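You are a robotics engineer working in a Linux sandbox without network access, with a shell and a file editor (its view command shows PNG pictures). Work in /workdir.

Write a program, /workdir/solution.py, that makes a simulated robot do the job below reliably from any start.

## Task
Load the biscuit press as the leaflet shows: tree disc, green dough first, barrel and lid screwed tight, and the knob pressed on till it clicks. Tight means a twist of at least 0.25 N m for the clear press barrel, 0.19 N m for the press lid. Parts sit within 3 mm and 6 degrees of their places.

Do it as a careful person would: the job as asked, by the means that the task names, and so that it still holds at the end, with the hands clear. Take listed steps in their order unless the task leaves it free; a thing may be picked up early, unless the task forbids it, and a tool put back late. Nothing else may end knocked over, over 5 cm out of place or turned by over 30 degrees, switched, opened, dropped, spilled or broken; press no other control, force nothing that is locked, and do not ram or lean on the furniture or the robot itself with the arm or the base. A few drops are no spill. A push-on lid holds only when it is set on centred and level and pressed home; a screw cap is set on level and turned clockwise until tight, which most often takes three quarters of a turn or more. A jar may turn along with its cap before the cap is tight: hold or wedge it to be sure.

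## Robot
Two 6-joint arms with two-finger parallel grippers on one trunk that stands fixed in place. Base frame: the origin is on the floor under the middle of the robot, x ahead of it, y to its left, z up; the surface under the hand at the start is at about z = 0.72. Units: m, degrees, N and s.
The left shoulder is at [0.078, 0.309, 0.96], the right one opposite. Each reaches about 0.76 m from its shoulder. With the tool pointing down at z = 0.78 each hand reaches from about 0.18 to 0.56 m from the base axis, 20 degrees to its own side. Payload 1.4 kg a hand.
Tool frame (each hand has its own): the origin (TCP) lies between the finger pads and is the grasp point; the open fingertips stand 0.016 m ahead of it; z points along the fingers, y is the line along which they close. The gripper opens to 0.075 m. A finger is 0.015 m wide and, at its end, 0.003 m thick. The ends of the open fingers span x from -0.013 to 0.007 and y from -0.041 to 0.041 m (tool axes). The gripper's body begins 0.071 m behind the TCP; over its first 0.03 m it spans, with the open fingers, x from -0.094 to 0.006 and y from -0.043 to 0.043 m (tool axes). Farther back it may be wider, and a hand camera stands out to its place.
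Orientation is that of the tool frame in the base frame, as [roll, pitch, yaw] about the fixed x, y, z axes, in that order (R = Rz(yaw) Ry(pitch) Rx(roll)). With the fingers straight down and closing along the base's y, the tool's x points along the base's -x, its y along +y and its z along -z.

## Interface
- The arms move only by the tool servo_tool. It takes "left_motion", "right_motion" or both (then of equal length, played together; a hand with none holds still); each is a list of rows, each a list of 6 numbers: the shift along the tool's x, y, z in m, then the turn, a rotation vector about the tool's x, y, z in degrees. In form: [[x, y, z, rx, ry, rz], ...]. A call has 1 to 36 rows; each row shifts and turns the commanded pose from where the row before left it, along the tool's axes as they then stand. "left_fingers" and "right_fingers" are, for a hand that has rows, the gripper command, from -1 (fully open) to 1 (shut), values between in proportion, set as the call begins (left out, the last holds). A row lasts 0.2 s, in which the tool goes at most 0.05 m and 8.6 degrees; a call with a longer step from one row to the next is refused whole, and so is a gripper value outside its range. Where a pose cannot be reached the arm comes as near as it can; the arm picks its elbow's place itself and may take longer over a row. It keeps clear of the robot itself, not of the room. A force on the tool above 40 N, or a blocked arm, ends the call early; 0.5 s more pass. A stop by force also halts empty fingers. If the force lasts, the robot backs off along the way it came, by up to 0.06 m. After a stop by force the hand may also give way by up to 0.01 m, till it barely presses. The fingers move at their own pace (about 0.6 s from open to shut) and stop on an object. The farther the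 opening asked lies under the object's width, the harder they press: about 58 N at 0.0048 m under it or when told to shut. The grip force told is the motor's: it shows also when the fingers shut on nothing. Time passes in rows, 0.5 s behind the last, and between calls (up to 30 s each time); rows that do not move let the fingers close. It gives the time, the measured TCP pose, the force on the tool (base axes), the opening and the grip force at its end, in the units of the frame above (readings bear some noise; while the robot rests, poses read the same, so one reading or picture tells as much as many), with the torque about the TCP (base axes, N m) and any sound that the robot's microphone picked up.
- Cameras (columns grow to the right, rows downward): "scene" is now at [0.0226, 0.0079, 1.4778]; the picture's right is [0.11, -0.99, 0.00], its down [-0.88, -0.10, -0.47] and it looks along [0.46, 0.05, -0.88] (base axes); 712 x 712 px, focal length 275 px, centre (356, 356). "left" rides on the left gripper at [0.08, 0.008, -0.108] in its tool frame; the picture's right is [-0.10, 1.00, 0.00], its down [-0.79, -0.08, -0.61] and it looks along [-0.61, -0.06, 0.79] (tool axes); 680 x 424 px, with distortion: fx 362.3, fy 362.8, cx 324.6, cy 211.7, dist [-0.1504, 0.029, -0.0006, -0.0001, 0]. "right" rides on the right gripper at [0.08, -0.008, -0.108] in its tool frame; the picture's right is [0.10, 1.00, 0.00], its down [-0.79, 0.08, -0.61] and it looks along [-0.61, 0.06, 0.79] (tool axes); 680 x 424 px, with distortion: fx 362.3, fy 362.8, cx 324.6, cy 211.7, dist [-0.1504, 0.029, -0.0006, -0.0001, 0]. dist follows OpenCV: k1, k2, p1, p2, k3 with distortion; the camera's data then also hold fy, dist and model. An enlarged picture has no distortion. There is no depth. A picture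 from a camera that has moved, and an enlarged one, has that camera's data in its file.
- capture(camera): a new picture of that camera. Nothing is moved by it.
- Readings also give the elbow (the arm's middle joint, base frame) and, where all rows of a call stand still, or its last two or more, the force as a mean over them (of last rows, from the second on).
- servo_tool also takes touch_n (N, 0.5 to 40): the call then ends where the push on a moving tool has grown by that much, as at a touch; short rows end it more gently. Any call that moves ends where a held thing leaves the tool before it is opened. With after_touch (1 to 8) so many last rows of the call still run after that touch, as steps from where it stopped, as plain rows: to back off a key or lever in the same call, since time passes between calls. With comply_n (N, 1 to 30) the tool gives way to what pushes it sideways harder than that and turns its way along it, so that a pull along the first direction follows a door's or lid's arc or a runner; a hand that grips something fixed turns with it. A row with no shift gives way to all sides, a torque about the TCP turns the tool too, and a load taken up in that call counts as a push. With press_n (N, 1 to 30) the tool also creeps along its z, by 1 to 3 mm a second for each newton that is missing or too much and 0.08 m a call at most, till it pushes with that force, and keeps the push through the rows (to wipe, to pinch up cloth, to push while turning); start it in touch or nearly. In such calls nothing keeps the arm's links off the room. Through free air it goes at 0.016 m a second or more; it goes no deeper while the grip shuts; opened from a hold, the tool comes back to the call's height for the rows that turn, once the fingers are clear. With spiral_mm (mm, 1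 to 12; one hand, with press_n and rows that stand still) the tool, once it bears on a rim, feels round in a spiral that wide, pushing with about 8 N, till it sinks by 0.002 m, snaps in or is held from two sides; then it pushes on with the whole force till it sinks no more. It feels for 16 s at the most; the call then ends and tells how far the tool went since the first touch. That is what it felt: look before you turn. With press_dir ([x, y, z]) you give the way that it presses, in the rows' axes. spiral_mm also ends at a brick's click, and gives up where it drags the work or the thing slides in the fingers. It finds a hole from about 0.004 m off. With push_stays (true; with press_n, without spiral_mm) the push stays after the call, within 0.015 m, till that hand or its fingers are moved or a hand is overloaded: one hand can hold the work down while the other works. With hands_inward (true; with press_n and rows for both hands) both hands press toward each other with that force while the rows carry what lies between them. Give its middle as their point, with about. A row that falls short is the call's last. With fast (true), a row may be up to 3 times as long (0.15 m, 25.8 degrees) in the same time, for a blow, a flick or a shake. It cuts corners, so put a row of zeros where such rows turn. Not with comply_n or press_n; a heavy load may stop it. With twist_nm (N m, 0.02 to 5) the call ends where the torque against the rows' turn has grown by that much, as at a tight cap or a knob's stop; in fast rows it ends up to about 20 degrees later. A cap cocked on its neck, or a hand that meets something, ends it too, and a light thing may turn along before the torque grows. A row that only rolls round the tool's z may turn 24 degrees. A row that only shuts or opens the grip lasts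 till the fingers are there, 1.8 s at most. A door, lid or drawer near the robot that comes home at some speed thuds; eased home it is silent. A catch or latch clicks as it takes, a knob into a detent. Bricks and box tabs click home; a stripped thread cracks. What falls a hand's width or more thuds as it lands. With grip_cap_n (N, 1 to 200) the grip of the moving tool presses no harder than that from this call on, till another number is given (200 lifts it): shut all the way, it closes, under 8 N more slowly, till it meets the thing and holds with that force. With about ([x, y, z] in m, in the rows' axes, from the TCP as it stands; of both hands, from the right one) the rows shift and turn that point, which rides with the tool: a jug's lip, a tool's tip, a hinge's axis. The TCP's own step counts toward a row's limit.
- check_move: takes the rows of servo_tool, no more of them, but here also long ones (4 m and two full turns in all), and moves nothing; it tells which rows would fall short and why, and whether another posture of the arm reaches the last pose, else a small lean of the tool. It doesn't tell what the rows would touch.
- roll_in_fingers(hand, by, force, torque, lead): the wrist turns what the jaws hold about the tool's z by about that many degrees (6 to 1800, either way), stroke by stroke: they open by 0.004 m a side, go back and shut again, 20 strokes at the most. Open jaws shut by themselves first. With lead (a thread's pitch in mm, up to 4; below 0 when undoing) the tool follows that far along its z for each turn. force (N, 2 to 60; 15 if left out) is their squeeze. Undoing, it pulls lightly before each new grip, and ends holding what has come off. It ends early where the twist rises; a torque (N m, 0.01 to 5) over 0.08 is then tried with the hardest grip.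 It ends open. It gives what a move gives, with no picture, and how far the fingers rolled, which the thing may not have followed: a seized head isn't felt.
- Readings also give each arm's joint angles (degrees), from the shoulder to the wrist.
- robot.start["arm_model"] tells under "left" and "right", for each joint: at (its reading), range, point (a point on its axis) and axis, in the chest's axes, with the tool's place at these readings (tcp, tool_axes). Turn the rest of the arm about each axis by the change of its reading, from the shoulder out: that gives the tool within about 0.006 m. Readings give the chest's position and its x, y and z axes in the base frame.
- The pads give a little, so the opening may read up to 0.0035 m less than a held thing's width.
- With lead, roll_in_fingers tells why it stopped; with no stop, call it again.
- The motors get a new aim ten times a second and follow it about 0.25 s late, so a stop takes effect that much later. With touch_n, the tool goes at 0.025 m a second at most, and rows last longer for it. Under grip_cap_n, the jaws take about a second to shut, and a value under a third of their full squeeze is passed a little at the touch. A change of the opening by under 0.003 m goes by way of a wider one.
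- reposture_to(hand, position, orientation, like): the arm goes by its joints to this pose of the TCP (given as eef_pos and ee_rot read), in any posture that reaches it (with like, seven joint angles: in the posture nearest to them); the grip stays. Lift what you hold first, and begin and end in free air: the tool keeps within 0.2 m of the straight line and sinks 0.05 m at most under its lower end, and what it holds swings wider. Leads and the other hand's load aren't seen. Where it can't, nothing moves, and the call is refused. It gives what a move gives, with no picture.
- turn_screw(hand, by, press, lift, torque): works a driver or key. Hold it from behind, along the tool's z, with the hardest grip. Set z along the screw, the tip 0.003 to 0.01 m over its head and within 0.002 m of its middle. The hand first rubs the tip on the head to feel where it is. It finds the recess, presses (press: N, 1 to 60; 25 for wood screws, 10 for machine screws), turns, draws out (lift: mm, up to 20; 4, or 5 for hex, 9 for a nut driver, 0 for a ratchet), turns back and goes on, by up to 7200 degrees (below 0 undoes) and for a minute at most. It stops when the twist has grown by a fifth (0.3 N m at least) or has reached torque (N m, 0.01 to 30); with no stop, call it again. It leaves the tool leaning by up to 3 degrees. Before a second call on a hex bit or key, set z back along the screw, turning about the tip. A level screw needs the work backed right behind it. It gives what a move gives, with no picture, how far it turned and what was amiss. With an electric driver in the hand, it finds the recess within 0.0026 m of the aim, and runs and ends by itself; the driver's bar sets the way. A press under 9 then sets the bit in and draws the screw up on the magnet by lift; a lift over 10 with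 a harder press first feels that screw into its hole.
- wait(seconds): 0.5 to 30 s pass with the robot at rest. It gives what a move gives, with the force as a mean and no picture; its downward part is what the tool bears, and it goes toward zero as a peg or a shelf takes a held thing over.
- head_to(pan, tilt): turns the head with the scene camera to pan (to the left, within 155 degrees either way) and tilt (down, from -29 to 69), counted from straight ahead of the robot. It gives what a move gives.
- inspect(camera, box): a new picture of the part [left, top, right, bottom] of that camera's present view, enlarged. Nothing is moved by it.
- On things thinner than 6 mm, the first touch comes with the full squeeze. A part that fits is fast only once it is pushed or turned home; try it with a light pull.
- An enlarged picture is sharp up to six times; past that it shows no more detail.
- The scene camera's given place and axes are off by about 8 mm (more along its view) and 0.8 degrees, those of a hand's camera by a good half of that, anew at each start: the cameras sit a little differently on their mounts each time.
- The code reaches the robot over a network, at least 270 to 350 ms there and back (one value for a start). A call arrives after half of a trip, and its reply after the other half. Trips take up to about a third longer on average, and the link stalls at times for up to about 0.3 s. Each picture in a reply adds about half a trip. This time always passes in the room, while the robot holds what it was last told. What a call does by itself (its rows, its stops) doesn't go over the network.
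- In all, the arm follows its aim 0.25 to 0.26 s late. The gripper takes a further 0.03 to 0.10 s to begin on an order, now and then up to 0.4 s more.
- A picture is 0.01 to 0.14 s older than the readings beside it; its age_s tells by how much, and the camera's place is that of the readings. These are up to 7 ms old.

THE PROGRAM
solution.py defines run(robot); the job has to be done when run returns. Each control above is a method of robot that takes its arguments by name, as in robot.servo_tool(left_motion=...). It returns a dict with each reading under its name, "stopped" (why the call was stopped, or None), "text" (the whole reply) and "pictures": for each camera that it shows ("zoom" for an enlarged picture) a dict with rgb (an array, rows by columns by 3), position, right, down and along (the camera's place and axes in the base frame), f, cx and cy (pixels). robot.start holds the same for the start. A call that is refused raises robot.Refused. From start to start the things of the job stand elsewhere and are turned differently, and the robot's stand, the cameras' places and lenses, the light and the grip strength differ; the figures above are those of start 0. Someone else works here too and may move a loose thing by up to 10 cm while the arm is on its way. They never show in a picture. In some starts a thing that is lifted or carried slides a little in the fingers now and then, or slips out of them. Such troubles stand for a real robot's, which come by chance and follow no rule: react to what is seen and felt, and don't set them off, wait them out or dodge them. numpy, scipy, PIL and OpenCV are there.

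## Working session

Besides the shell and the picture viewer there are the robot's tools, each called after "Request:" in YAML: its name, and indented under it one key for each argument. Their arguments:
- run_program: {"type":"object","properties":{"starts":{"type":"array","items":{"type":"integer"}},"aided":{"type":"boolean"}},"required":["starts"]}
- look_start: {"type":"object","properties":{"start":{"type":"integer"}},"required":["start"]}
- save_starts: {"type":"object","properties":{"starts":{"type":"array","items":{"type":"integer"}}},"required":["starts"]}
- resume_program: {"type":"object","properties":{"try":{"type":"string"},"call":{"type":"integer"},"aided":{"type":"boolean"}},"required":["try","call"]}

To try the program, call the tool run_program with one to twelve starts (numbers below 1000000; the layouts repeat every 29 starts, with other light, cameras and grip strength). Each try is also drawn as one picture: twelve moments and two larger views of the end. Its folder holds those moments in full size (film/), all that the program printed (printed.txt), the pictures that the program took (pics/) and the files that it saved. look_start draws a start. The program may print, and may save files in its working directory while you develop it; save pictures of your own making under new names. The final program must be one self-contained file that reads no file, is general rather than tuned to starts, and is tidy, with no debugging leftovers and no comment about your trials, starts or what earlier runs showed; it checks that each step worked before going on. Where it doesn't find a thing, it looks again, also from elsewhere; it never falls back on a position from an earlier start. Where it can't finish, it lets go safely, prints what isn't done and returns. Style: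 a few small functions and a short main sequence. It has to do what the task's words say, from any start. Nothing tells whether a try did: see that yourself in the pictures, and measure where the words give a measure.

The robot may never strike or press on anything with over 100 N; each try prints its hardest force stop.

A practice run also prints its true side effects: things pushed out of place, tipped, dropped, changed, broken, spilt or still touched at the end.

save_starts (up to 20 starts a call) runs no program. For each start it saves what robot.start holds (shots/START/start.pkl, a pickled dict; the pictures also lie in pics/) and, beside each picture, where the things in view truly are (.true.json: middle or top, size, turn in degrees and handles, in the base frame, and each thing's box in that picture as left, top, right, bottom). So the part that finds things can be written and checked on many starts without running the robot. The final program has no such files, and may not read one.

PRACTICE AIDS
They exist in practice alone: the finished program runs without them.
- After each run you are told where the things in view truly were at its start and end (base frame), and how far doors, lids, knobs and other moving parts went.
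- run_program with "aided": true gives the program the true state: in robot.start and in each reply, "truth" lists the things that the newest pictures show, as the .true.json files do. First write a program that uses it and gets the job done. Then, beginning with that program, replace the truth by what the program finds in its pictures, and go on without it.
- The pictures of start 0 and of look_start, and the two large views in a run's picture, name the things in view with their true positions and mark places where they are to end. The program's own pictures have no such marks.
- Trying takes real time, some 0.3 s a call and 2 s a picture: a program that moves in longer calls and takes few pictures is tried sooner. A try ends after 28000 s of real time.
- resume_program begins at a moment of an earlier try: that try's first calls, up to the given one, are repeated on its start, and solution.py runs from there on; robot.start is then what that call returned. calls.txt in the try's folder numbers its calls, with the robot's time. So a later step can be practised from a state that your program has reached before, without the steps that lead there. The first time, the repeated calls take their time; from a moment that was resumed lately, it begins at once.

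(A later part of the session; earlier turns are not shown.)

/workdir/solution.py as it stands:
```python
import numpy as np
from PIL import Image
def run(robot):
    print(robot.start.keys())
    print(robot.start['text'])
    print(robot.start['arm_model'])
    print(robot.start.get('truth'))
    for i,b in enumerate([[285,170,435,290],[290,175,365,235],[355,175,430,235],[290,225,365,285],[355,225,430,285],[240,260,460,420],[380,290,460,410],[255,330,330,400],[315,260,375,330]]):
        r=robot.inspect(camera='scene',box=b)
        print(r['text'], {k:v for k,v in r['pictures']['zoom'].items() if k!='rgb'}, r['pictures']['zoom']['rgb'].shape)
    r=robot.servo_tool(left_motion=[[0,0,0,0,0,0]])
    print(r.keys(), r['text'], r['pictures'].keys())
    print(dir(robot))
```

View /workdir/tmp/b0.png

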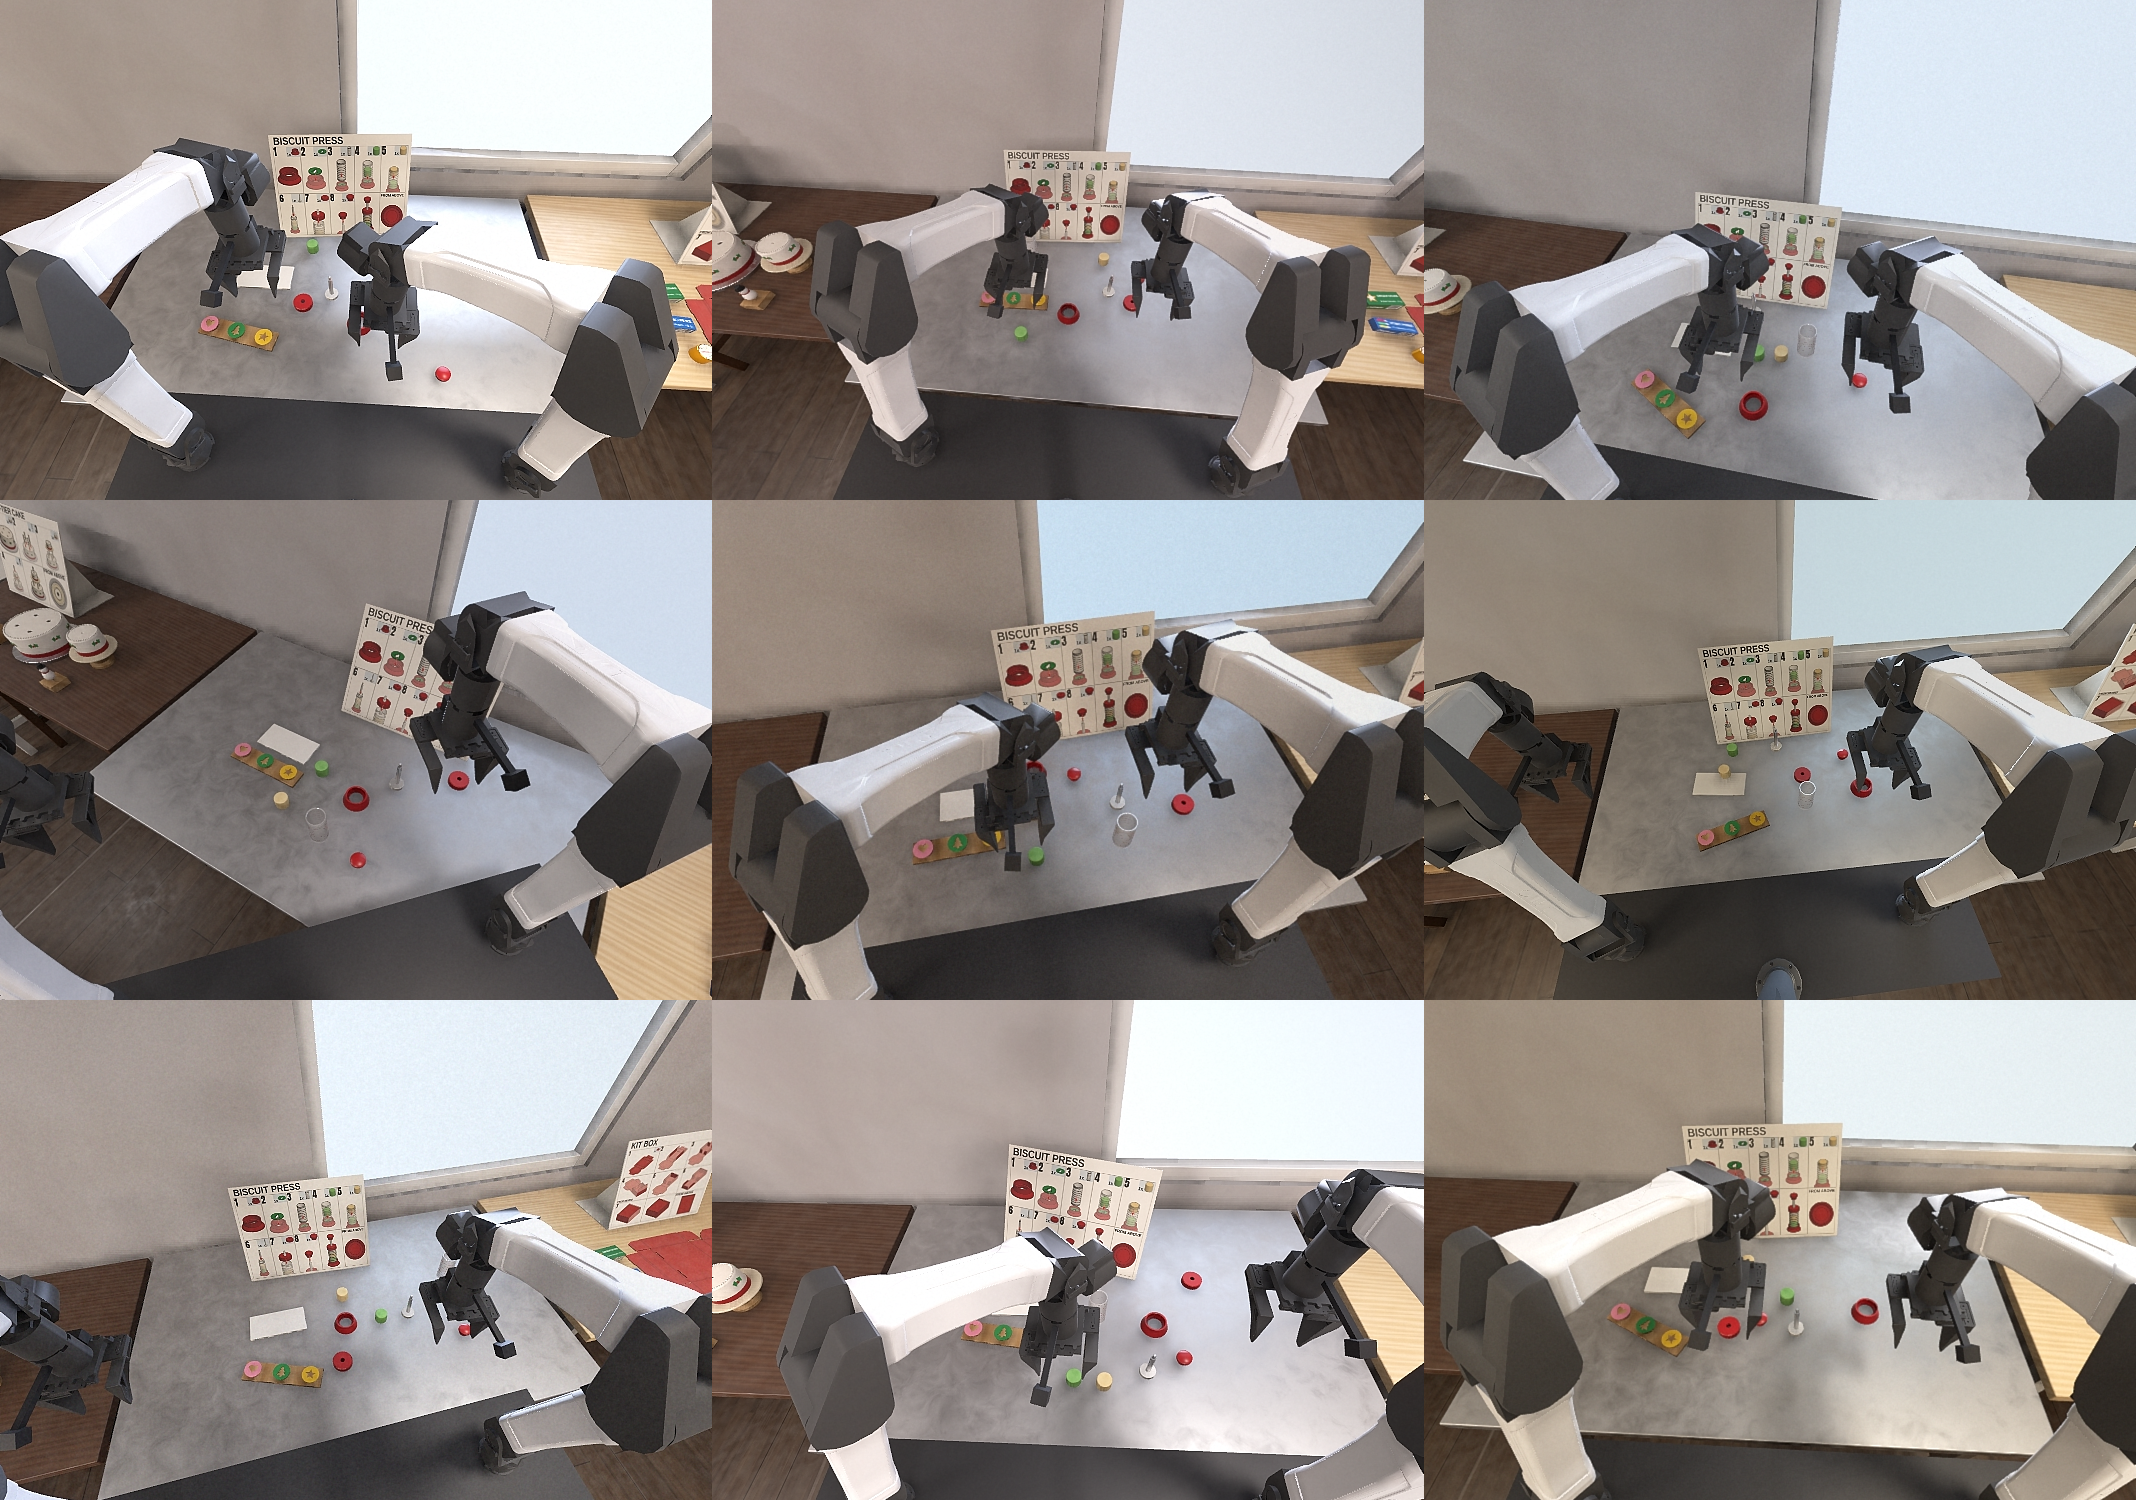

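View /workdir/tmp/b1.png

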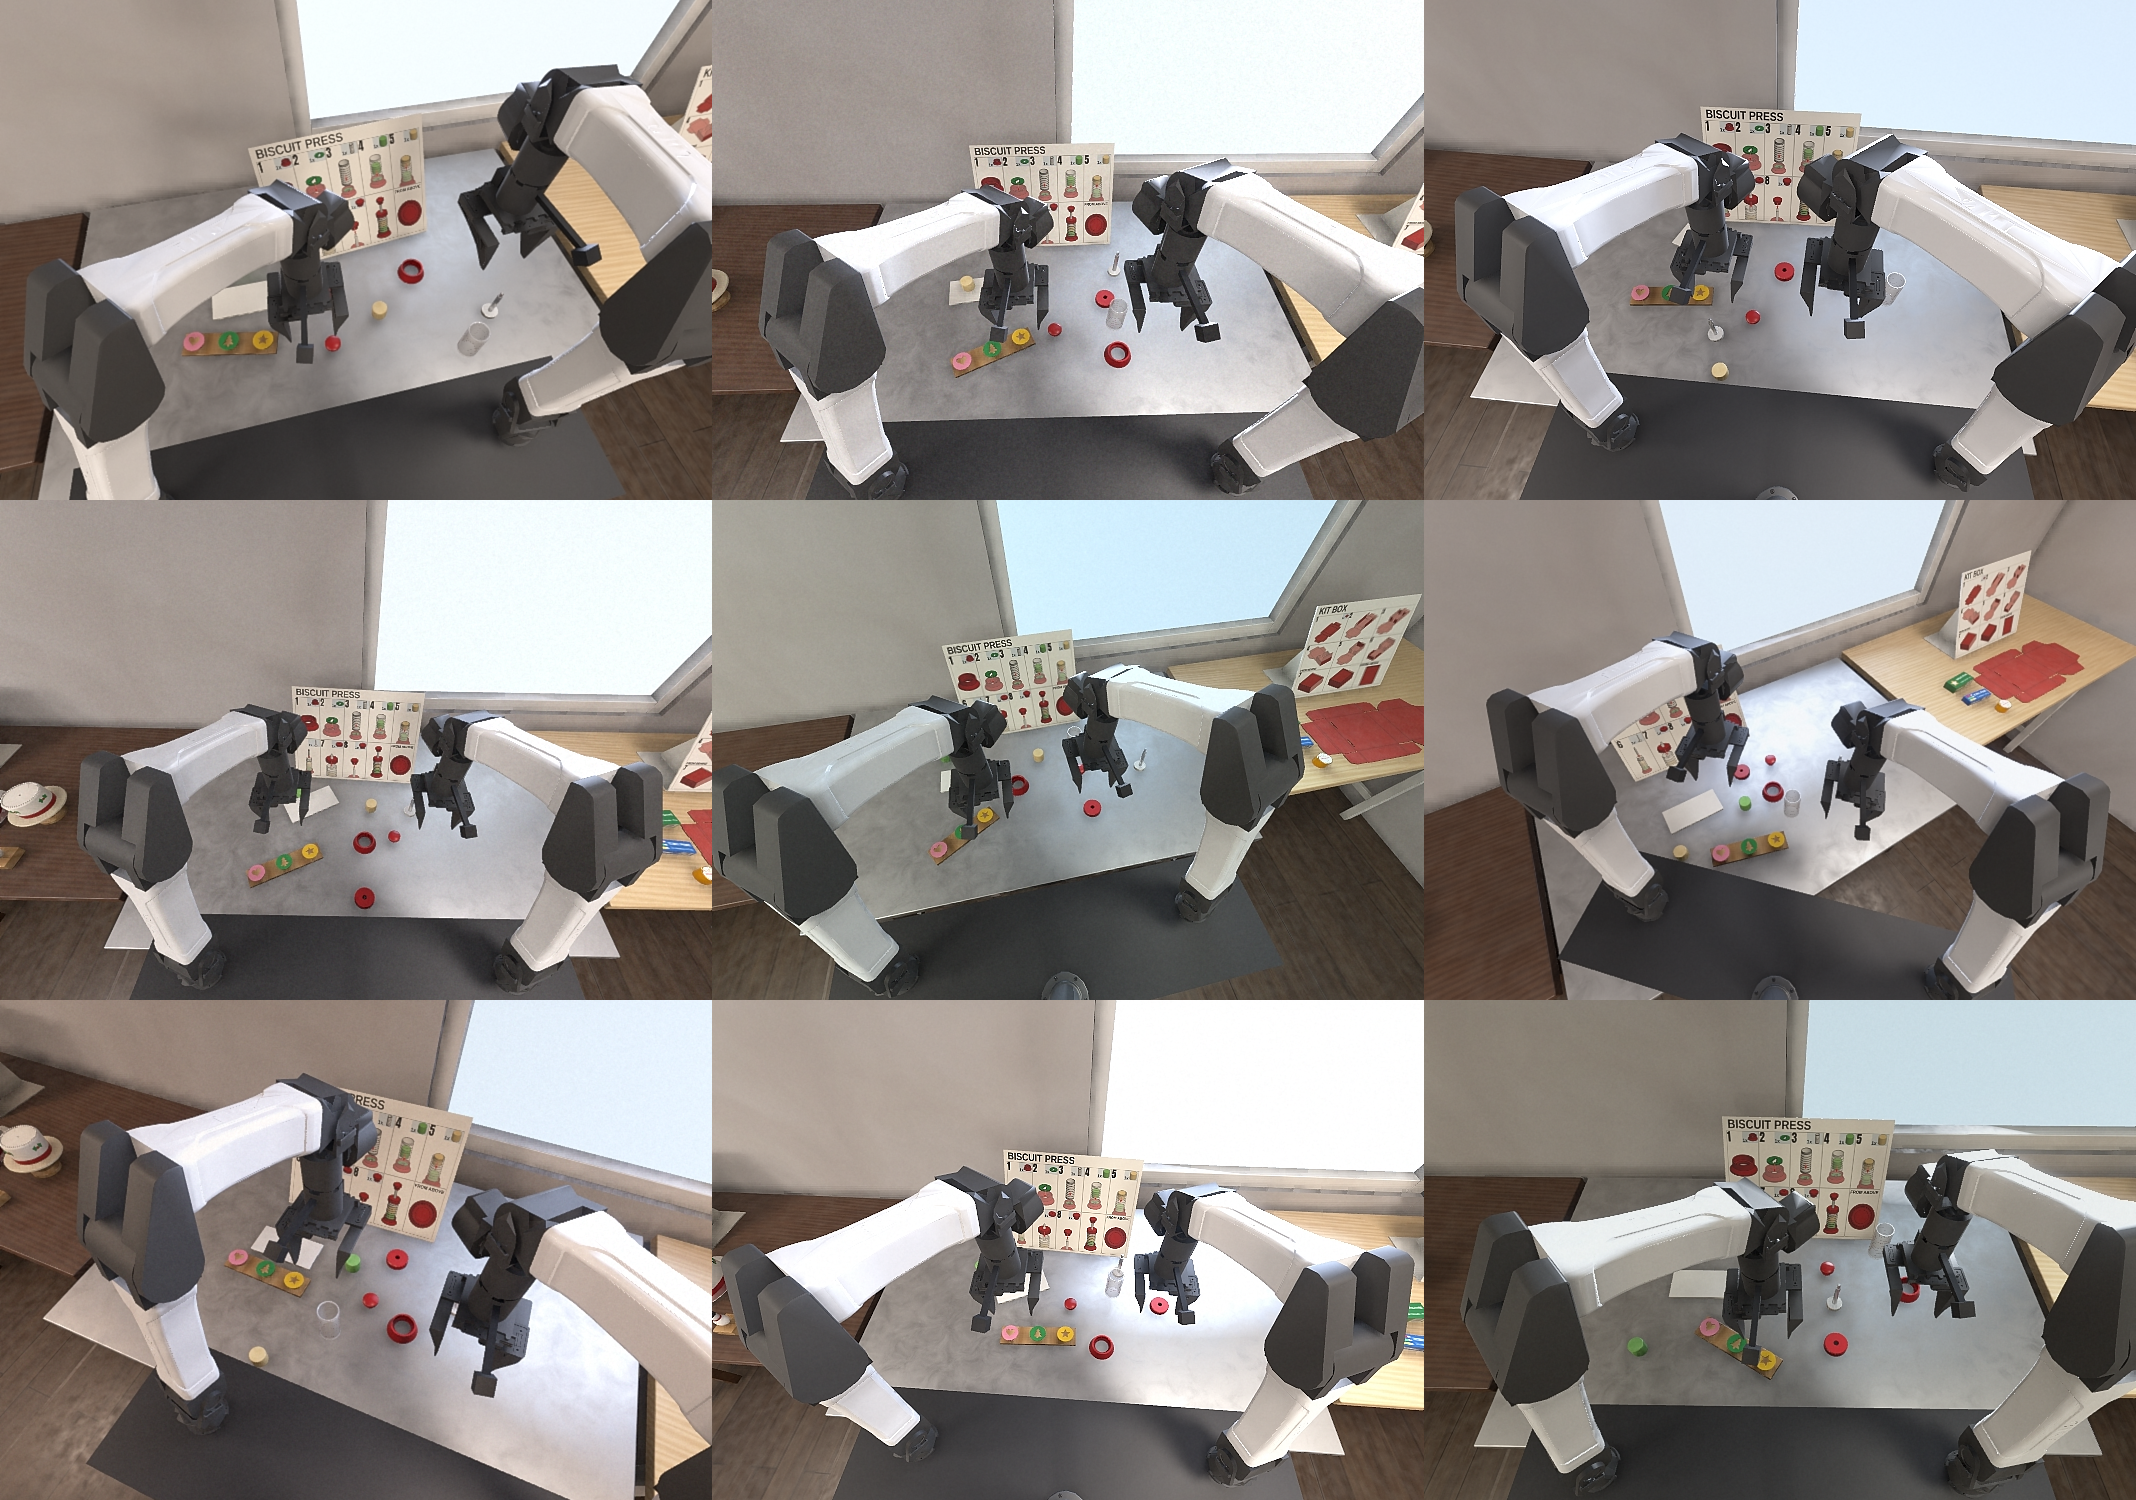

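```bash
cd /workdir; cat > tmp/kin0.py <<'E'
import pickle,numpy as np
from scipy.spatial.transform import Rotation as Ro
np.set_printoptions(precision=4,suppress=True,linewidth=150)
def at(m,q):
    P=np.array(m['point']);A=np.array(m['axis']);t=np.array(m['tcp']);T=np.array(m['tool_axes'])
    for i in range(7):
        if i==2: continue
        R=Ro.from_rotvec(A[i]/np.linalg.norm(A[i])*np.radians(q[i]-m['at'][i])).as_matrix()
        c=P[i].copy()
        P[i+1:]=(P[i+1:]-c)@R.T+c;A[i+1:]=A[i+1:]@R.T;t=R@(t-c)+c;T=T@R.T
    return P,A,t,T
for s in (0,1,5,9):
    d=pickle.load(open(f'shots/{s}/start.pkl','rb'))
    for h in ('left','right'):
        P,A,t,T=at(d['arm_model'][h],[0,0,0,90,0,90,0])
        if s==0: print(h);print(np.c_[P,A]);print(T)
        print(t, np.array(d['arm_model'][h]['tcp'])+d['chest position']-d[h+'_eef_pos'])
        c=d['pictures'][h];R=Ro.from_euler('xyz',d[h+'_ee_rot'],degrees=True).as_matrix()
        print('  cam',R.T@(c['position']-d[h+'_eef_pos']),R.T@c['right'],R.T@c['down'],R.T@c['along'],c['cx'],c['cy'],c['dist'])
    c=d['pictures']['scene'];print(c['position'],d['head pan, tilt'])
E
python3 tmp/kin0.py
```

```text
left
[[ 0.06    0.3    -0.0409  0.      0.     -1.    ]
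 [ 0.08    0.3     0.     -0.      1.      0.    ]
 [ 0.08    0.3     0.      0.      0.      0.    ]
 [ 0.08    0.3     0.264  -0.      1.      0.    ]
 [ 0.325   0.2999  0.324  -0.      1.      0.    ]
 [ 0.399   0.3     0.3635 -0.     -0.      1.    ]
 [ 0.4343  0.3     0.324  -1.     -0.0001 -0.0001]]
[[ 0.0001  0.     -1.    ]
 [-0.0001  1.      0.    ]
 [ 1.      0.0001  0.0001]]
[0.5653 0.3    0.28  ] [-0.0001 -0.0003  0.    ]
  cam [ 0.0794  0.0077 -0.1085] [-0.0982  0.9951 -0.0001] [-0.7855 -0.0776 -0.614 ] [-0.6109 -0.0601  0.7894] 324.6 211.7 [-0.1504  0.029  -0.0006 -0.0001  0.    ]
right
[[ 0.06   -0.3    -0.0409  0.      0.      1.    ]
 [ 0.08   -0.3    -0.     -0.      1.      0.    ]
 [ 0.08   -0.3    -0.      0.      0.      0.    ]
 [ 0.08   -0.2999  0.264  -0.      1.      0.    ]
 [ 0.325  -0.3     0.3241 -0.      1.      0.    ]
 [ 0.399  -0.3     0.3635  0.0001  0.     -1.    ]
 [ 0.4343 -0.3     0.324   1.     -0.      0.0001]]
[[ 0.0001  0.     -1.    ]
 [ 0.      1.      0.    ]
 [ 1.     -0.      0.0001]]
[ 0.5654 -0.3     0.2801] [ 0.0001 -0.0001 -0.0003]
  cam [ 0.0816 -0.008  -0.107 ] [ 0.0971  0.9953 -0.0002] [-0.7856  0.0766 -0.6141] [-0.6111  0.0597  0.7893] 324.6 211.7 [-0.1504  0.029  -0.0006 -0.0001  0.    ]
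[0.0226 0.0079 1.4778] [6.5, 62.1]
[0.5653 0.3    0.28  ] [-0.0003  0.     -0.0002]
  cam [ 0.0805  0.0084 -0.1083] [-0.098   0.9952  0.0014] [-0.7875 -0.0767 -0.6114] [-0.6083 -0.0611  0.7913] 324.6 211.7 [-0.1504  0.029  -0.0006 -0.0001  0.    ]
[ 0.5653 -0.3     0.2801] [ 0.      0.     -0.0001]
  cam [ 0.0785 -0.009  -0.1073] [ 0.0966  0.9953 -0.0001] [-0.788   0.0765 -0.6109] [-0.6081  0.0591  0.7917] 324.6 211.7 [-0.1504  0.029  -0.0006 -0.0001  0.    ]
[0.0261 0.0039 1.4807] [3.0, 59.8]
[0.5653 0.3    0.2799] [-0.0001 -0.0003 -0.0001]
  cam [ 0.0794  0.008  -0.1083] [-0.0963  0.9954 -0.001 ] [-0.7868 -0.0766 -0.6124] [-0.6097 -0.0583  0.7905] 324.6 211.7 [-0.1504  0.029  -0.0006 -0.0001  0.    ]
[ 0.5653 -0.3     0.28  ] [ 0.0002 -0.0002  0.    ]
  cam [ 0.0807 -0.0088 -0.1073] [ 0.0976  0.9952 -0.0002] [-0.7867  0.077  -0.6124] [-0.6094  0.06    0.7906] 324.6 211.7 [-0.1504  0.029  -0.0006 -0.0001  0.    ]
[ 0.0247 -0.0119  1.4803] [-9.5, 60.1]
[0.5653 0.2999 0.28  ] [ 0.0001  0.0002 -0.0001]
  cam [ 0.0805  0.0081 -0.1084] [-0.0986  0.9951  0.0012] [-0.7872 -0.0772 -0.6119] [-0.6088 -0.0613  0.7909] 324.6 211.7 [-0.1504  0.029  -0.0006 -0.0001  0.    ]
[ 0.5652 -0.3     0.28  ] [ 0.      0.0003 -0.0001]
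  cam [ 0.0782 -0.0081 -0.1073] [0.0975 0.9953 0.0013] [-0.7875  0.0779 -0.6113] [-0.6085  0.0586  0.7913] 324.6 211.7 [-0.1504  0.029  -0.0006 -0.0001  0.    ]
[0.0318 0.0048 1.4868] [3.6, 55.1]
```

```bash
mkdir -p /workdir/dev; cd /workdir; cat > dev/base0.py <<'E'
import numpy as np, pickle, time
from scipy.spatial.transform import Rotation as Ro
np.set_printoptions(precision=4,suppress=True,linewidth=170)
def rv(v): return Ro.from_rotvec(np.asarray(v,float),degrees=True).as_matrix()
def vr(R): return Ro.from_matrix(R).as_rotvec(degrees=True)
DOWN=np.diag([-1.,1,-1])
def ori(yaw,lean=0): return rv([0,0,yaw])@rv([0,-lean,0])@DOWN
class Bot:
    def __init__(s,robot):
        s.r=robot; s.last=robot.start
        s.cmd={h:s.pose(h) for h in ('left','right')}
    def pose(s,h): return np.array(s.last[h+'_eef_pos']),Ro.from_euler('xyz',s.last[h+'_ee_rot'],degrees=True).as_matrix()
    def rows(s,h,p,R,step=.04,turn=8):
        p0,R0=s.cmd[h]; p=np.array(p,float); w=vr(R0.T@R)
        n=int(max(1,np.ceil(np.linalg.norm(p-p0)/step),np.ceil(np.linalg.norm(w)/turn)))
        return [[float(x) for x in np.r_[(R0@rv(w*i/n)).T@(p-p0)/n,w/n]] for i in range(n)]
    def go(s,h,p,R=None,f=None,step=.04,turn=8,still=0,quiet=False,**kw):
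        R=s.cmd[h][1] if R is None else R
        rows=s.rows(h,p,R,step,turn)+[[0]*6]*still
        if f is not None: kw[h+'_fingers']=f
        for i in range(0,len(rows),36):
            s.last=s.r.servo_tool(**{h+'_motion':rows[i:i+36]},**kw)
            if s.last['stopped']: break
        s.cmd[h]=(np.array(p,float),R)
        if not quiet: s.show(h)
        return s.last
    def show(s,h):
        p,R=s.pose(h); L=s.last
        extra=[l for l in L['text'].split('\n') if not l.startswith(('left_','right_','chest','head pan','time_s','left joints','right joints'))]
        print(f"#{s.r._n} t{L['time_s']} {h[0]} p{p} e{np.round((p-s.cmd[h][0])*1e3,1)} r{np.round(vr(R@s.cmd[h][1].T),1)} F{L[h+'_force']} T{L[h+'_wrist_torque']} w{L[h+'_gripper_width']} g{L[h+'_grasp_force']}",L['stopped'] or '',*extra)
E
cat > dev/e1.py <<'E'
def run(robot):
    b=Bot(robot); t0=time.time()
    b.go('left',[.40,.2,.90],ori(0))
    b.go('left',[.40,.2,.90],ori(0))
    b.go('left',[.40,.2,.90],ori(0),still=5)
    for ax in range(3):
        print('axis',ax)
        for d in [1]*5+[-1]*6:
            p=b.cmd['left'][0].copy(); p[ax]+=d*.001
            b.go('left',p)
    print('real',time.time()-t0)
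    for y in (20,60,0,-60,0):
        b.go('left',[.40,.2,.90],ori(y)); print(b.last['left_joint angles'])
    b.go('left',[.65,.3,.86],ori(0,50)); print(b.last['left_joint angles'])
    b.go('left',[.65,.3,.86],ori(0,50),still=5)
    for f in (0,-.5,.5,1,-1): b.go('left',[.65,.3,.86],f=f)
    b.go('left',[.40,.10,1.10],ori(-40,90)); print(b.last['left_joint angles'])
    robot.inspect(camera='scene',box=[150,200,450,500])
    b.go('left',[.40,.10,1.10],ori(-40,90)@rv([0,0,90])); print(b.last['left_joint angles'])
    robot.inspect(camera='scene',box=[100,150,400,450])
    robot.capture(camera='left')
    print('real',time.time()-t0)
E
cat dev/base0.py dev/e1.py > solution.py
```

```text
(no output)
```

Request:
run_program:
  starts: [0]
  aided: true

```text
start 0: the program ran to its end; ended at 70 s after 53 calls; force stops 0; side effects: none; picture: runs/003_start0/film.png
truly, at the start (base frame, m): biscuit press foot middle [0.324, -0.14, 0.733], turned 167.0 degrees; tree disc middle [0.372, 0.242, 0.741], turned -126.0 degrees; green dough roll middle [0.544, 0.133, 0.742], turned -103.0 degrees; cream dough roll middle [0.529, 0.413, 0.737], turned -5.0 degrees; press plunger middle [0.479, -0.059, 0.767], turned 107.0 degrees; clear press barrel middle [0.653, 0.164, 0.769], turned -2.0 degrees; press lid middle [0.633, -0.205, 0.728], turned -23.0 degrees; plunger knob middle [0.693, 0.071, 0.733], turned 35.0 degrees; heart disc middle [0.419, 0.307, 0.741], turned -126.0 degrees; disc holder middle [0.372, 0.242, 0.73], turned -36.0 degrees; star disc middle [0.325, 0.177, 0.741], turned -126.0 degrees; dough board middle [0.556, 0.231, 0.724], turned 3.0 degrees
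truly, at the end (base frame, m): biscuit press foot middle [0.324, -0.14, 0.733], turned 167.0 degrees; tree disc middle [0.372, 0.242, 0.741], turned -126.0 degrees; green dough roll middle [0.544, 0.133, 0.742], turned -103.0 degrees; cream dough roll middle [0.529, 0.413, 0.737], turned -5.0 degrees; press plunger middle [0.479, -0.059, 0.767], turned 107.0 degrees; clear press barrel middle [0.653, 0.164, 0.769], turned -2.0 degrees; press lid middle [0.633, -0.205, 0.728], turned -23.0 degrees; plunger knob middle [0.693, 0.071, 0.733], turned 35.0 degrees; star disc middle [0.325, 0.177, 0.741], turned -126.0 degrees; disc holder middle [0.372, 0.242, 0.73], turned -36.0 degrees; heart disc middle [0.419, 0.307, 0.741], turned -126.0 degrees; dough board middle [0.556, 0.231, 0.724], turned 3.0 degrees
0.4] T[0.02, -0.01, 0.0] w0.075 g0.0 
#35 t38.2 l p[0.3987 0.2005 0.8999] e[-0.3  1.5 -1.1] r[ 0.3  0.4 -0.2] F[0.2, 0.0, 0.0] T[0.02, -0.01, -0.03] w0.075 g0.0 
#36 t39.3 l p[0.399  0.2004 0.8997] e[ 0.   1.4 -0.3] r[ 0.3  0.4 -0.2] F[2.0, -0.9, 0.2] T[0.03, 0.0, 0.03] w0.075 g0.1 
#37 t40.3 l p[0.3981 0.2005 0.898 ] e[-0.9  1.5 -1. ] r[ 0.3  0.4 -0.2] F[0.3, 0.3, 0.6] T[0.0, 0.02, 0.0] w0.075 g0.1 
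real 26.875779151916504
#38 t41.8 l p[0.3988 0.1996 0.896 ] e[-1.2 -0.4 -4. ] r[ 0.2  0.6 -0.8] F[2.6, -1.0, 0.0] T[-0.01, 0.0, 0.0] w0.075 g0.1 
[12.8, 28.7, 0.0, 87.8, 64.1, 90.1, 31.9]
#39 t43.6 l p[0.399  0.1987 0.8974] e[-1.  -1.3 -2.6] r[ 0.2  0.8 -0.5] F[0.0, -0.1, -0.5] T[0.02, -0.01, -0.05] w0.075 g0.0 
[10.0, 23.8, 0.0, 94.7, 62.4, 90.1, 69.5]
#40 t46.1 l p[0.3998 0.2022 0.9011] e[-0.2  2.2  1.1] r[ 0.  -0.3  0.7] F[-2.5, 1.6, -0.4] T[0.02, 0.0, 0.01] w0.075 g0.0 
[14.3, 28.8, 0.0, 86.2, 64.6, 90.1, 15.0]
#41 t48.5 l p[0.3994 0.2024 0.8964] e[-0.6  2.4 -3.6] r[0.4 0.9 0.6] F[1.6, -0.5, 0.4] T[0.02, 0.02, 0.01] w0.075 g0.0 
[20.6, 28.2, 0.0, 88.6, 64.2, 90.0, -38.8]
#42 t51.1 l p[0.4005 0.198  0.9022] e[ 0.5 -2.   2.2] r[-0.2 -0.7 -0.9] F[1.8, -1.1, 0.3] T[0.02, 0.02, -0.02] w0.075 g0.0 
[14.9, 28.9, 0.0, 85.9, 64.5, 90.0, 14.0]
#43 t53.4 l p[0.6446 0.2984 0.8611] e[-5.4 -1.6  1.1] r[0.1 0.7 0.4] F[-5.1, -1.1, 0.8] T[-0.02, 0.05, 0.05] w0.075 g0.1 
[0.3, 43.0, 0.0, 84.5, 3.2, 90.5, 0.3]
#44 t55.5 l p[0.6449 0.2986 0.8617] e[-5.1 -1.4  1.7] r[0.1 0.6 0.4] F[-1.9, 0.5, 0.3] T[0.0, 0.05, 0.04] w0.075 g0.0 
#45 t56.8 l p[0.6454 0.2983 0.8621] e[-4.6 -1.7  2.1] r[0.1 0.5 0.2] F[-1.1, -0.1, 0.0] T[0.0, -0.01, 0.06] w0.0381 g0.1 
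#46 t58.0 l p[0.6463 0.2984 0.8629] e[-3.7 -1.6  2.9] r[0.1 0.2 0.3] F[-1.9, 0.2, 0.3] T[0.02, 0.05, -0.03] w0.0561 g0.1 
#47 t59.3 l p[0.6464 0.2985 0.8624] e[-3.6 -1.5  2.4] r[0.1 0.2 0.3] F[-2.6, -0.2, -0.4] T[0.01, 0.0, 0.02] w0.0189 g0.0 
#48 t60.5 l p[0.6467 0.2986 0.8629] e[-3.3 -1.4  2.9] r[0.1 0.2 0.3] F[-3.0, -0.3, -0.3] T[0.01, 0.01, 0.01] w0.0 g44.9 
#49 t62.0 l p[0.6468 0.2982 0.8629] e[-3.2 -1.8  2.9] r[ 0.1  0.1 -0. ] F[-1.1, -0.1, 1.1] T[-0.01, 0.02, -0.01] w0.075 g0.0 
#50 t65.1 l p[0.4018 0.1004 1.0975] e[ 1.8  0.4 -2.5] r[0.3 0.4 0.4] F[0.5, 0.8, 0.0] T[0.07, -0.04, -0.02] w0.075 g0.1 
[23.7, -23.6, 0.0, 140.7, -26.7, 74.0, -0.2]
#52 t69.0 l p[0.4006 0.1003 1.1029] e[0.6 0.3 2.9] r[-0.4  0.3  0. ] F[2.2, 0.7, 1.0] T[0.0, 0.06, 0.02] w0.075 g0.0 
[34.3, -22.6, 0.0, 149.8, -37.2, 84.3, -89.5]
real 49.20886182785034
```

```bash
cd /workdir; cat $(ls -d runs/* | tail -1)/printed.txt
```

```text
#2 t2.1 l p[0.3941 0.2007 0.9018] e[-5.9  0.7  1.8] r[ 0.3 -0.  -0. ] F[-3.5, 1.2, -0.7] T[-0.01, 0.01, -0.05] w0.075 g0.0 
#3 t3.2 l p[0.3942 0.2001 0.9017] e[-5.8  0.1  1.7] r[ 0.2 -0.  -0.1] F[-2.5, 0.4, 0.1] T[0.02, 0.01, -0.03] w0.075 g0.0 
#4 t5.2 l p[0.3943 0.2001 0.9017] e[-5.7  0.1  1.7] r[ 0.2 -0.  -0.1] F[-2.4, 0.4, -0.7] T[0.01, 0.06, 0.0] w0.075 g0.0 
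axis 0
#5 t6.3 l p[0.3971 0.2003 0.9023] e[-3.9  0.3  2.3] r[ 0.2 -0.3  0. ] F[-3.1, 0.7, -0.5] T[0.0, 0.0, 0.0] w0.075 g0.1 
#6 t7.4 l p[0.3981 0.1993 0.9022] e[-3.9 -0.7  2.2] r[ 0.1 -0.4 -0.1] F[-4.1, 1.7, -1.4] T[-0.01, 0.01, -0.05] w0.075 g0.1 
#7 t8.6 l p[0.4001 0.2002 0.9013] e[-2.9  0.2  1.3] r[ 0.1 -0.3  0. ] F[-4.6, 0.9, -1.9] T[0.05, -0.04, 0.04] w0.075 g0.1 
#8 t9.7 l p[0.4018 0.1996 0.9015] e[-2.2 -0.4  1.5] r[ 0.1 -0.4  0. ] F[-2.5, 0.7, 0.0] T[0.02, -0.02, -0.02] w0.075 g0.1 
#9 t10.7 l p[0.4034 0.1995 0.9019] e[-1.6 -0.5  1.9] r[ 0.1 -0.5  0. ] F[-1.9, 1.5, -0.5] T[0.02, -0.06, 0.01] w0.075 g0.0 
#10 t11.8 l p[0.4034 0.1995 0.9019] e[-0.6 -0.5  1.9] r[ 0.1 -0.5  0. ] F[-1.2, 0.1, -0.2] T[0.0, -0.06, 0.04] w0.075 g0.1 
#11 t12.8 l p[0.4035 0.1995 0.902 ] e[ 0.5 -0.5  2. ] r[ 0.1 -0.5  0. ] F[-1.8, -0.3, -0.7] T[0.01, -0.05, 0.03] w0.075 g0.1 
#12 t13.9 l p[0.4036 0.1994 0.9021] e[ 1.6 -0.6  2.1] r[ 0.1 -0.6  0. ] F[-0.4, 0.1, 0.8] T[0.0, -0.01, 0.02] w0.075 g0.0 
#13 t14.9 l p[0.4035 0.1984 0.9021] e[ 2.5 -1.6  2.1] r[ 0.1 -0.6 -0.1] F[2.9, -0.2, 0.2] T[-0.01, 0.02, -0.01] w0.075 g0.1 
#14 t16.0 l p[0.4033 0.1992 0.902 ] e[ 3.3 -0.8  2. ] r[ 0.1 -0.5  0. ] F[0.8, -0.3, 0.1] T[-0.01, 0.01, -0.01] w0.075 g0.0 
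#15 t17.1 l p[0.402  0.1991 0.9009] e[ 3.  -0.9  0.9] r[ 0.2 -0.2  0. ] F[1.2, -0.8, -0.2] T[0.0, 0.01, 0.02] w0.075 g0.1 
axis 1
#16 t18.1 l p[0.4001 0.2003 0.8997] e[ 1.1 -0.7 -0.3] r[ 0.2  0.1 -0. ] F[1.1, -0.3, -0.1] T[0.04, -0.03, 0.02] w0.075 g0.1 
#17 t19.2 l p[0.3993 0.2006 0.899 ] e[ 0.3 -1.4 -1. ] r[ 0.3  0.3 -0. ] F[1.3, -0.5, 0.2] T[0.03, -0.04, 0.02] w0.075 g0.1 
#18 t20.2 l p[0.3992 0.201  0.899 ] e[ 0.2 -2.  -1. ] r[0.3 0.3 0.1] F[2.0, 0.2, -0.2] T[0.01, 0.03, 0.05] w0.075 g0.1 
#19 t21.3 l p[0.3993 0.2012 0.8989] e[ 0.3 -2.8 -1.1] r[0.3 0.3 0.1] F[0.8, -0.2, 0.5] T[0.0, 0.01, 0.0] w0.075 g0.1 
#20 t22.4 l p[0.3993 0.203  0.8988] e[ 0.3 -2.  -1.2] r[0.3 0.4 0.1] F[1.3, -0.5, -0.4] T[0.03, 0.04, 0.0] w0.075 g0.0 
#21 t23.4 l p[0.398  0.203  0.8977] e[-1.  -1.  -2.3] r[0.4 0.6 0.1] F[1.6, -0.1, 0.5] T[0.0, 0.06, 0.03] w0.075 g0.0 
#22 t24.5 l p[0.3978 0.2027 0.8976] e[-1.2 -0.3 -2.4] r[0.4 0.6 0.1] F[1.6, -0.3, 0.3] T[-0.01, 0.0, 0.0] w0.075 g0.1 
#23 t25.5 l p[0.3977 0.2025 0.8976] e[-1.3  0.5 -2.4] r[ 0.4  0.6 -0. ] F[0.8, -0.1, 0.0] T[0.03, 0.01, -0.03] w0.075 g0.0 
#24 t26.6 l p[0.3978 0.2018 0.8976] e[-1.2  0.8 -2.4] r[ 0.4  0.6 -0.1] F[1.6, -0.1, 0.5] T[-0.03, 0.02, -0.03] w0.075 g0.0 
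#25 t27.6 l p[0.3977 0.2014 0.8976] e[-1.3  1.4 -2.4] r[ 0.4  0.6 -0.1] F[-0.1, 0.3, 0.6] T[0.0, 0.01, -0.02] w0.075 g0.1 
#26 t28.7 l p[0.3972 0.2011 0.8975] e[-1.8  2.1 -2.5] r[ 0.4  0.6 -0.1] F[0.1, 1.4, -0.6] T[-0.03, -0.01, 0.0] w0.075 g0.0 
axis 2
#27 t29.7 l p[0.3971 0.2011 0.8977] e[-1.9  2.1 -3.3] r[ 0.4  0.6 -0.1] F[0.1, -0.2, -0.6] T[0.02, -0.02, -0.02] w0.075 g0.1 
#28 t30.8 l p[0.397  0.2014 0.8978] e[-2.   2.4 -4.2] r[ 0.4  0.7 -0.1] F[-0.1, 0.5, -0.4] T[0.02, -0.02, 0.03] w0.075 g0.0 
#29 t31.9 l p[0.3969 0.201  0.898 ] e[-2.1  2.  -5. ] r[ 0.4  0.7 -0.1] F[-0.8, 0.8, -1.0] T[0.01, -0.02, -0.02] w0.075 g0.0 
#30 t32.9 l p[0.3972 0.201  0.8988] e[-1.8  2.  -5.2] r[ 0.4  0.7 -0.2] F[-1.3, 1.7, -0.4] T[0.03, 0.0, -0.05] w0.075 g0.0 
#31 t34.0 l p[0.3977 0.2009 0.9   ] e[-1.3  1.9 -5. ] r[ 0.4  0.6 -0.1] F[-1.7, 0.9, -1.4] T[0.01, -0.05, -0.04] w0.075 g0.1 
#32 t35.0 l p[0.3981 0.2009 0.9   ] e[-0.9  1.9 -4. ] r[ 0.3  0.5 -0.1] F[-1.0, 0.9, -0.3] T[-0.02, -0.01, 0.0] w0.075 g0.1 
#33 t36.1 l p[0.3982 0.2008 0.9   ] e[-0.8  1.8 -3. ] r[ 0.3  0.5 -0.1] F[-0.4, 0.1, 0.0] T[0.01, -0.02, 0.0] w0.075 g0.1 
#34 t37.1 l p[0.3986 0.2006 0.9   ] e[-0.4  1.6 -2. ] r[ 0.3  0.4 -0.2] F[0.8, -0.9, 0.4] T[0.02, -0.01, 0.0] w0.075 g0.0 
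#35 t38.2 l p[0.3987 0.2005 0.8999] e[-0.3  1.5 -1.1] r[ 0.3  0.4 -0.2] F[0.2, 0.0, 0.0] T[0.02, -0.01, -0.03] w0.075 g0.0 
#36 t39.3 l p[0.399  0.2004 0.8997] e[ 0.   1.4 -0.3] r[ 0.3  0.4 -0.2] F[2.0, -0.9, 0.2] T[0.03, 0.0, 0.03] w0.075 g0.1 
#37 t40.3 l p[0.3981 0.2005 0.898 ] e[-0.9  1.5 -1. ] r[ 0.3  0.4 -0.2] F[0.3, 0.3, 0.6] T[0.0, 0.02, 0.0] w0.075 g0.1 
real 26.875779151916504
#38 t41.8 l p[0.3988 0.1996 0.896 ] e[-1.2 -0.4 -4. ] r[ 0.2  0.6 -0.8] F[2.6, -1.0, 0.0] T[-0.01, 0.0, 0.0] w0.075 g0.1 
[12.8, 28.7, 0.0, 87.8, 64.1, 90.1, 31.9]
#39 t43.6 l p[0.399  0.1987 0.8974] e[-1.  -1.3 -2.6] r[ 0.2  0.8 -0.5] F[0.0, -0.1, -0.5] T[0.02, -0.01, -0.05] w0.075 g0.0 
[10.0, 23.8, 0.0, 94.7, 62.4, 90.1, 69.5]
#40 t46.1 l p[0.3998 0.2022 0.9011] e[-0.2  2.2  1.1] r[ 0.  -0.3  0.7] F[-2.5, 1.6, -0.4] T[0.02, 0.0, 0.01] w0.075 g0.0 
[14.3, 28.8, 0.0, 86.2, 64.6, 90.1, 15.0]
#41 t48.5 l p[0.3994 0.2024 0.8964] e[-0.6  2.4 -3.6] r[0.4 0.9 0.6] F[1.6, -0.5, 0.4] T[0.02, 0.02, 0.01] w0.075 g0.0 
[20.6, 28.2, 0.0, 88.6, 64.2, 90.0, -38.8]
#42 t51.1 l p[0.4005 0.198  0.9022] e[ 0.5 -2.   2.2] r[-0.2 -0.7 -0.9] F[1.8, -1.1, 0.3] T[0.02, 0.02, -0.02] w0.075 g0.0 
[14.9, 28.9, 0.0, 85.9, 64.5, 90.0, 14.0]
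#43 t53.4 l p[0.6446 0.2984 0.8611] e[-5.4 -1.6  1.1] r[0.1 0.7 0.4] F[-5.1, -1.1, 0.8] T[-0.02, 0.05, 0.05] w0.075 g0.1 
[0.3, 43.0, 0.0, 84.5, 3.2, 90.5, 0.3]
#44 t55.5 l p[0.6449 0.2986 0.8617] e[-5.1 -1.4  1.7] r[0.1 0.6 0.4] F[-1.9, 0.5, 0.3] T[0.0, 0.05, 0.04] w0.075 g0.0 
#45 t56.8 l p[0.6454 0.2983 0.8621] e[-4.6 -1.7  2.1] r[0.1 0.5 0.2] F[-1.1, -0.1, 0.0] T[0.0, -0.01, 0.06] w0.0381 g0.1 
#46 t58.0 l p[0.6463 0.2984 0.8629] e[-3.7 -1.6  2.9] r[0.1 0.2 0.3] F[-1.9, 0.2, 0.3] T[0.02, 0.05, -0.03] w0.0561 g0.1 
#47 t59.3 l p[0.6464 0.2985 0.8624] e[-3.6 -1.5  2.4] r[0.1 0.2 0.3] F[-2.6, -0.2, -0.4] T[0.01, 0.0, 0.02] w0.0189 g0.0 
#48 t60.5 l p[0.6467 0.2986 0.8629] e[-3.3 -1.4  2.9] r[0.1 0.2 0.3] F[-3.0, -0.3, -0.3] T[0.01, 0.01, 0.01] w0.0 g44.9 
#49 t62.0 l p[0.6468 0.2982 0.8629] e[-3.2 -1.8  2.9] r[ 0.1  0.1 -0. ] F[-1.1, -0.1, 1.1] T[-0.01, 0.02, -0.01] w0.075 g0.0 
#50 t65.1 l p[0.4018 0.1004 1.0975] e[ 1.8  0.4 -2.5] r[0.3 0.4 0.4] F[0.5, 0.8, 0.0] T[0.07, -0.04, -0.02] w0.075 g0.1 
[23.7, -23.6, 0.0, 140.7, -26.7, 74.0, -0.2]
#52 t69.0 l p[0.4006 0.1003 1.1029] e[0.6 0.3 2.9] r[-0.4  0.3  0. ] F[2.2, 0.7, 1.0] T[0.0, 0.06, 0.02] w0.075 g0.0 
[34.3, -22.6, 0.0, 149.8, -37.2, 84.3, -89.5]
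real 49.20886182785034
```

```bash
cd /workdir; cat > dev/mont.py <<'E'
import sys
from PIL import Image, ImageDraw
out,cols,w=sys.argv[1],int(sys.argv[2]),int(sys.argv[3])
fs=sys.argv[4:]
ims=[Image.open(f).convert('RGB') for f in fs]
ims=[m.resize((w,round(m.height*w/m.width)),Image.LANCZOS) if m.width>=m.height else m.resize((round(m.width*w/m.height),w),Image.LANCZOS) for m in ims]
rows=[ims[i:i+cols] for i in range(0,len(ims),cols)]
H=[max(m.height for m in r) for r in rows]
W=Image.new('RGB',(w*min(cols,len(ims)),sum(H)))
d=ImageDraw.Draw(W)
for i,m in enumerate(ims):
    xy=(w*(i%cols),sum(H[:i//cols])); W.paste(m,xy); d.text((xy[0]+3,xy[1]+2),fs[i].replace('runs/','').replace('/pics','')[-32:-4],fill=(255,255,0),stroke_width=1,stroke_fill=(0,0,0))
W.save(out)
E
ls runs/003_start0/pics; python3 dev/mont.py tmp/a.png 3 680 runs/003_start0/pics/05*.png
```

```text
000_left.json
000_left.png
000_right.json
000_right.png
000_scene.json
000_scene.png
061_zoom.json
061_zoom.png
064_zoom.json
064_zoom.png
065_left.json
065_left.pngTraceback (most recent call last):
  File "/workdir/dev/mont.py", line 5, in <module>
    ims=[Image.open(f).convert('RGB') for f in fs]
         ~~~~~~~~~~^^^
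    fp = builtins.open(filename, "rb")
FileNotFoundError: [Errno 2] No such file or directory: 'runs/003_start0/pics/05*.png'
```

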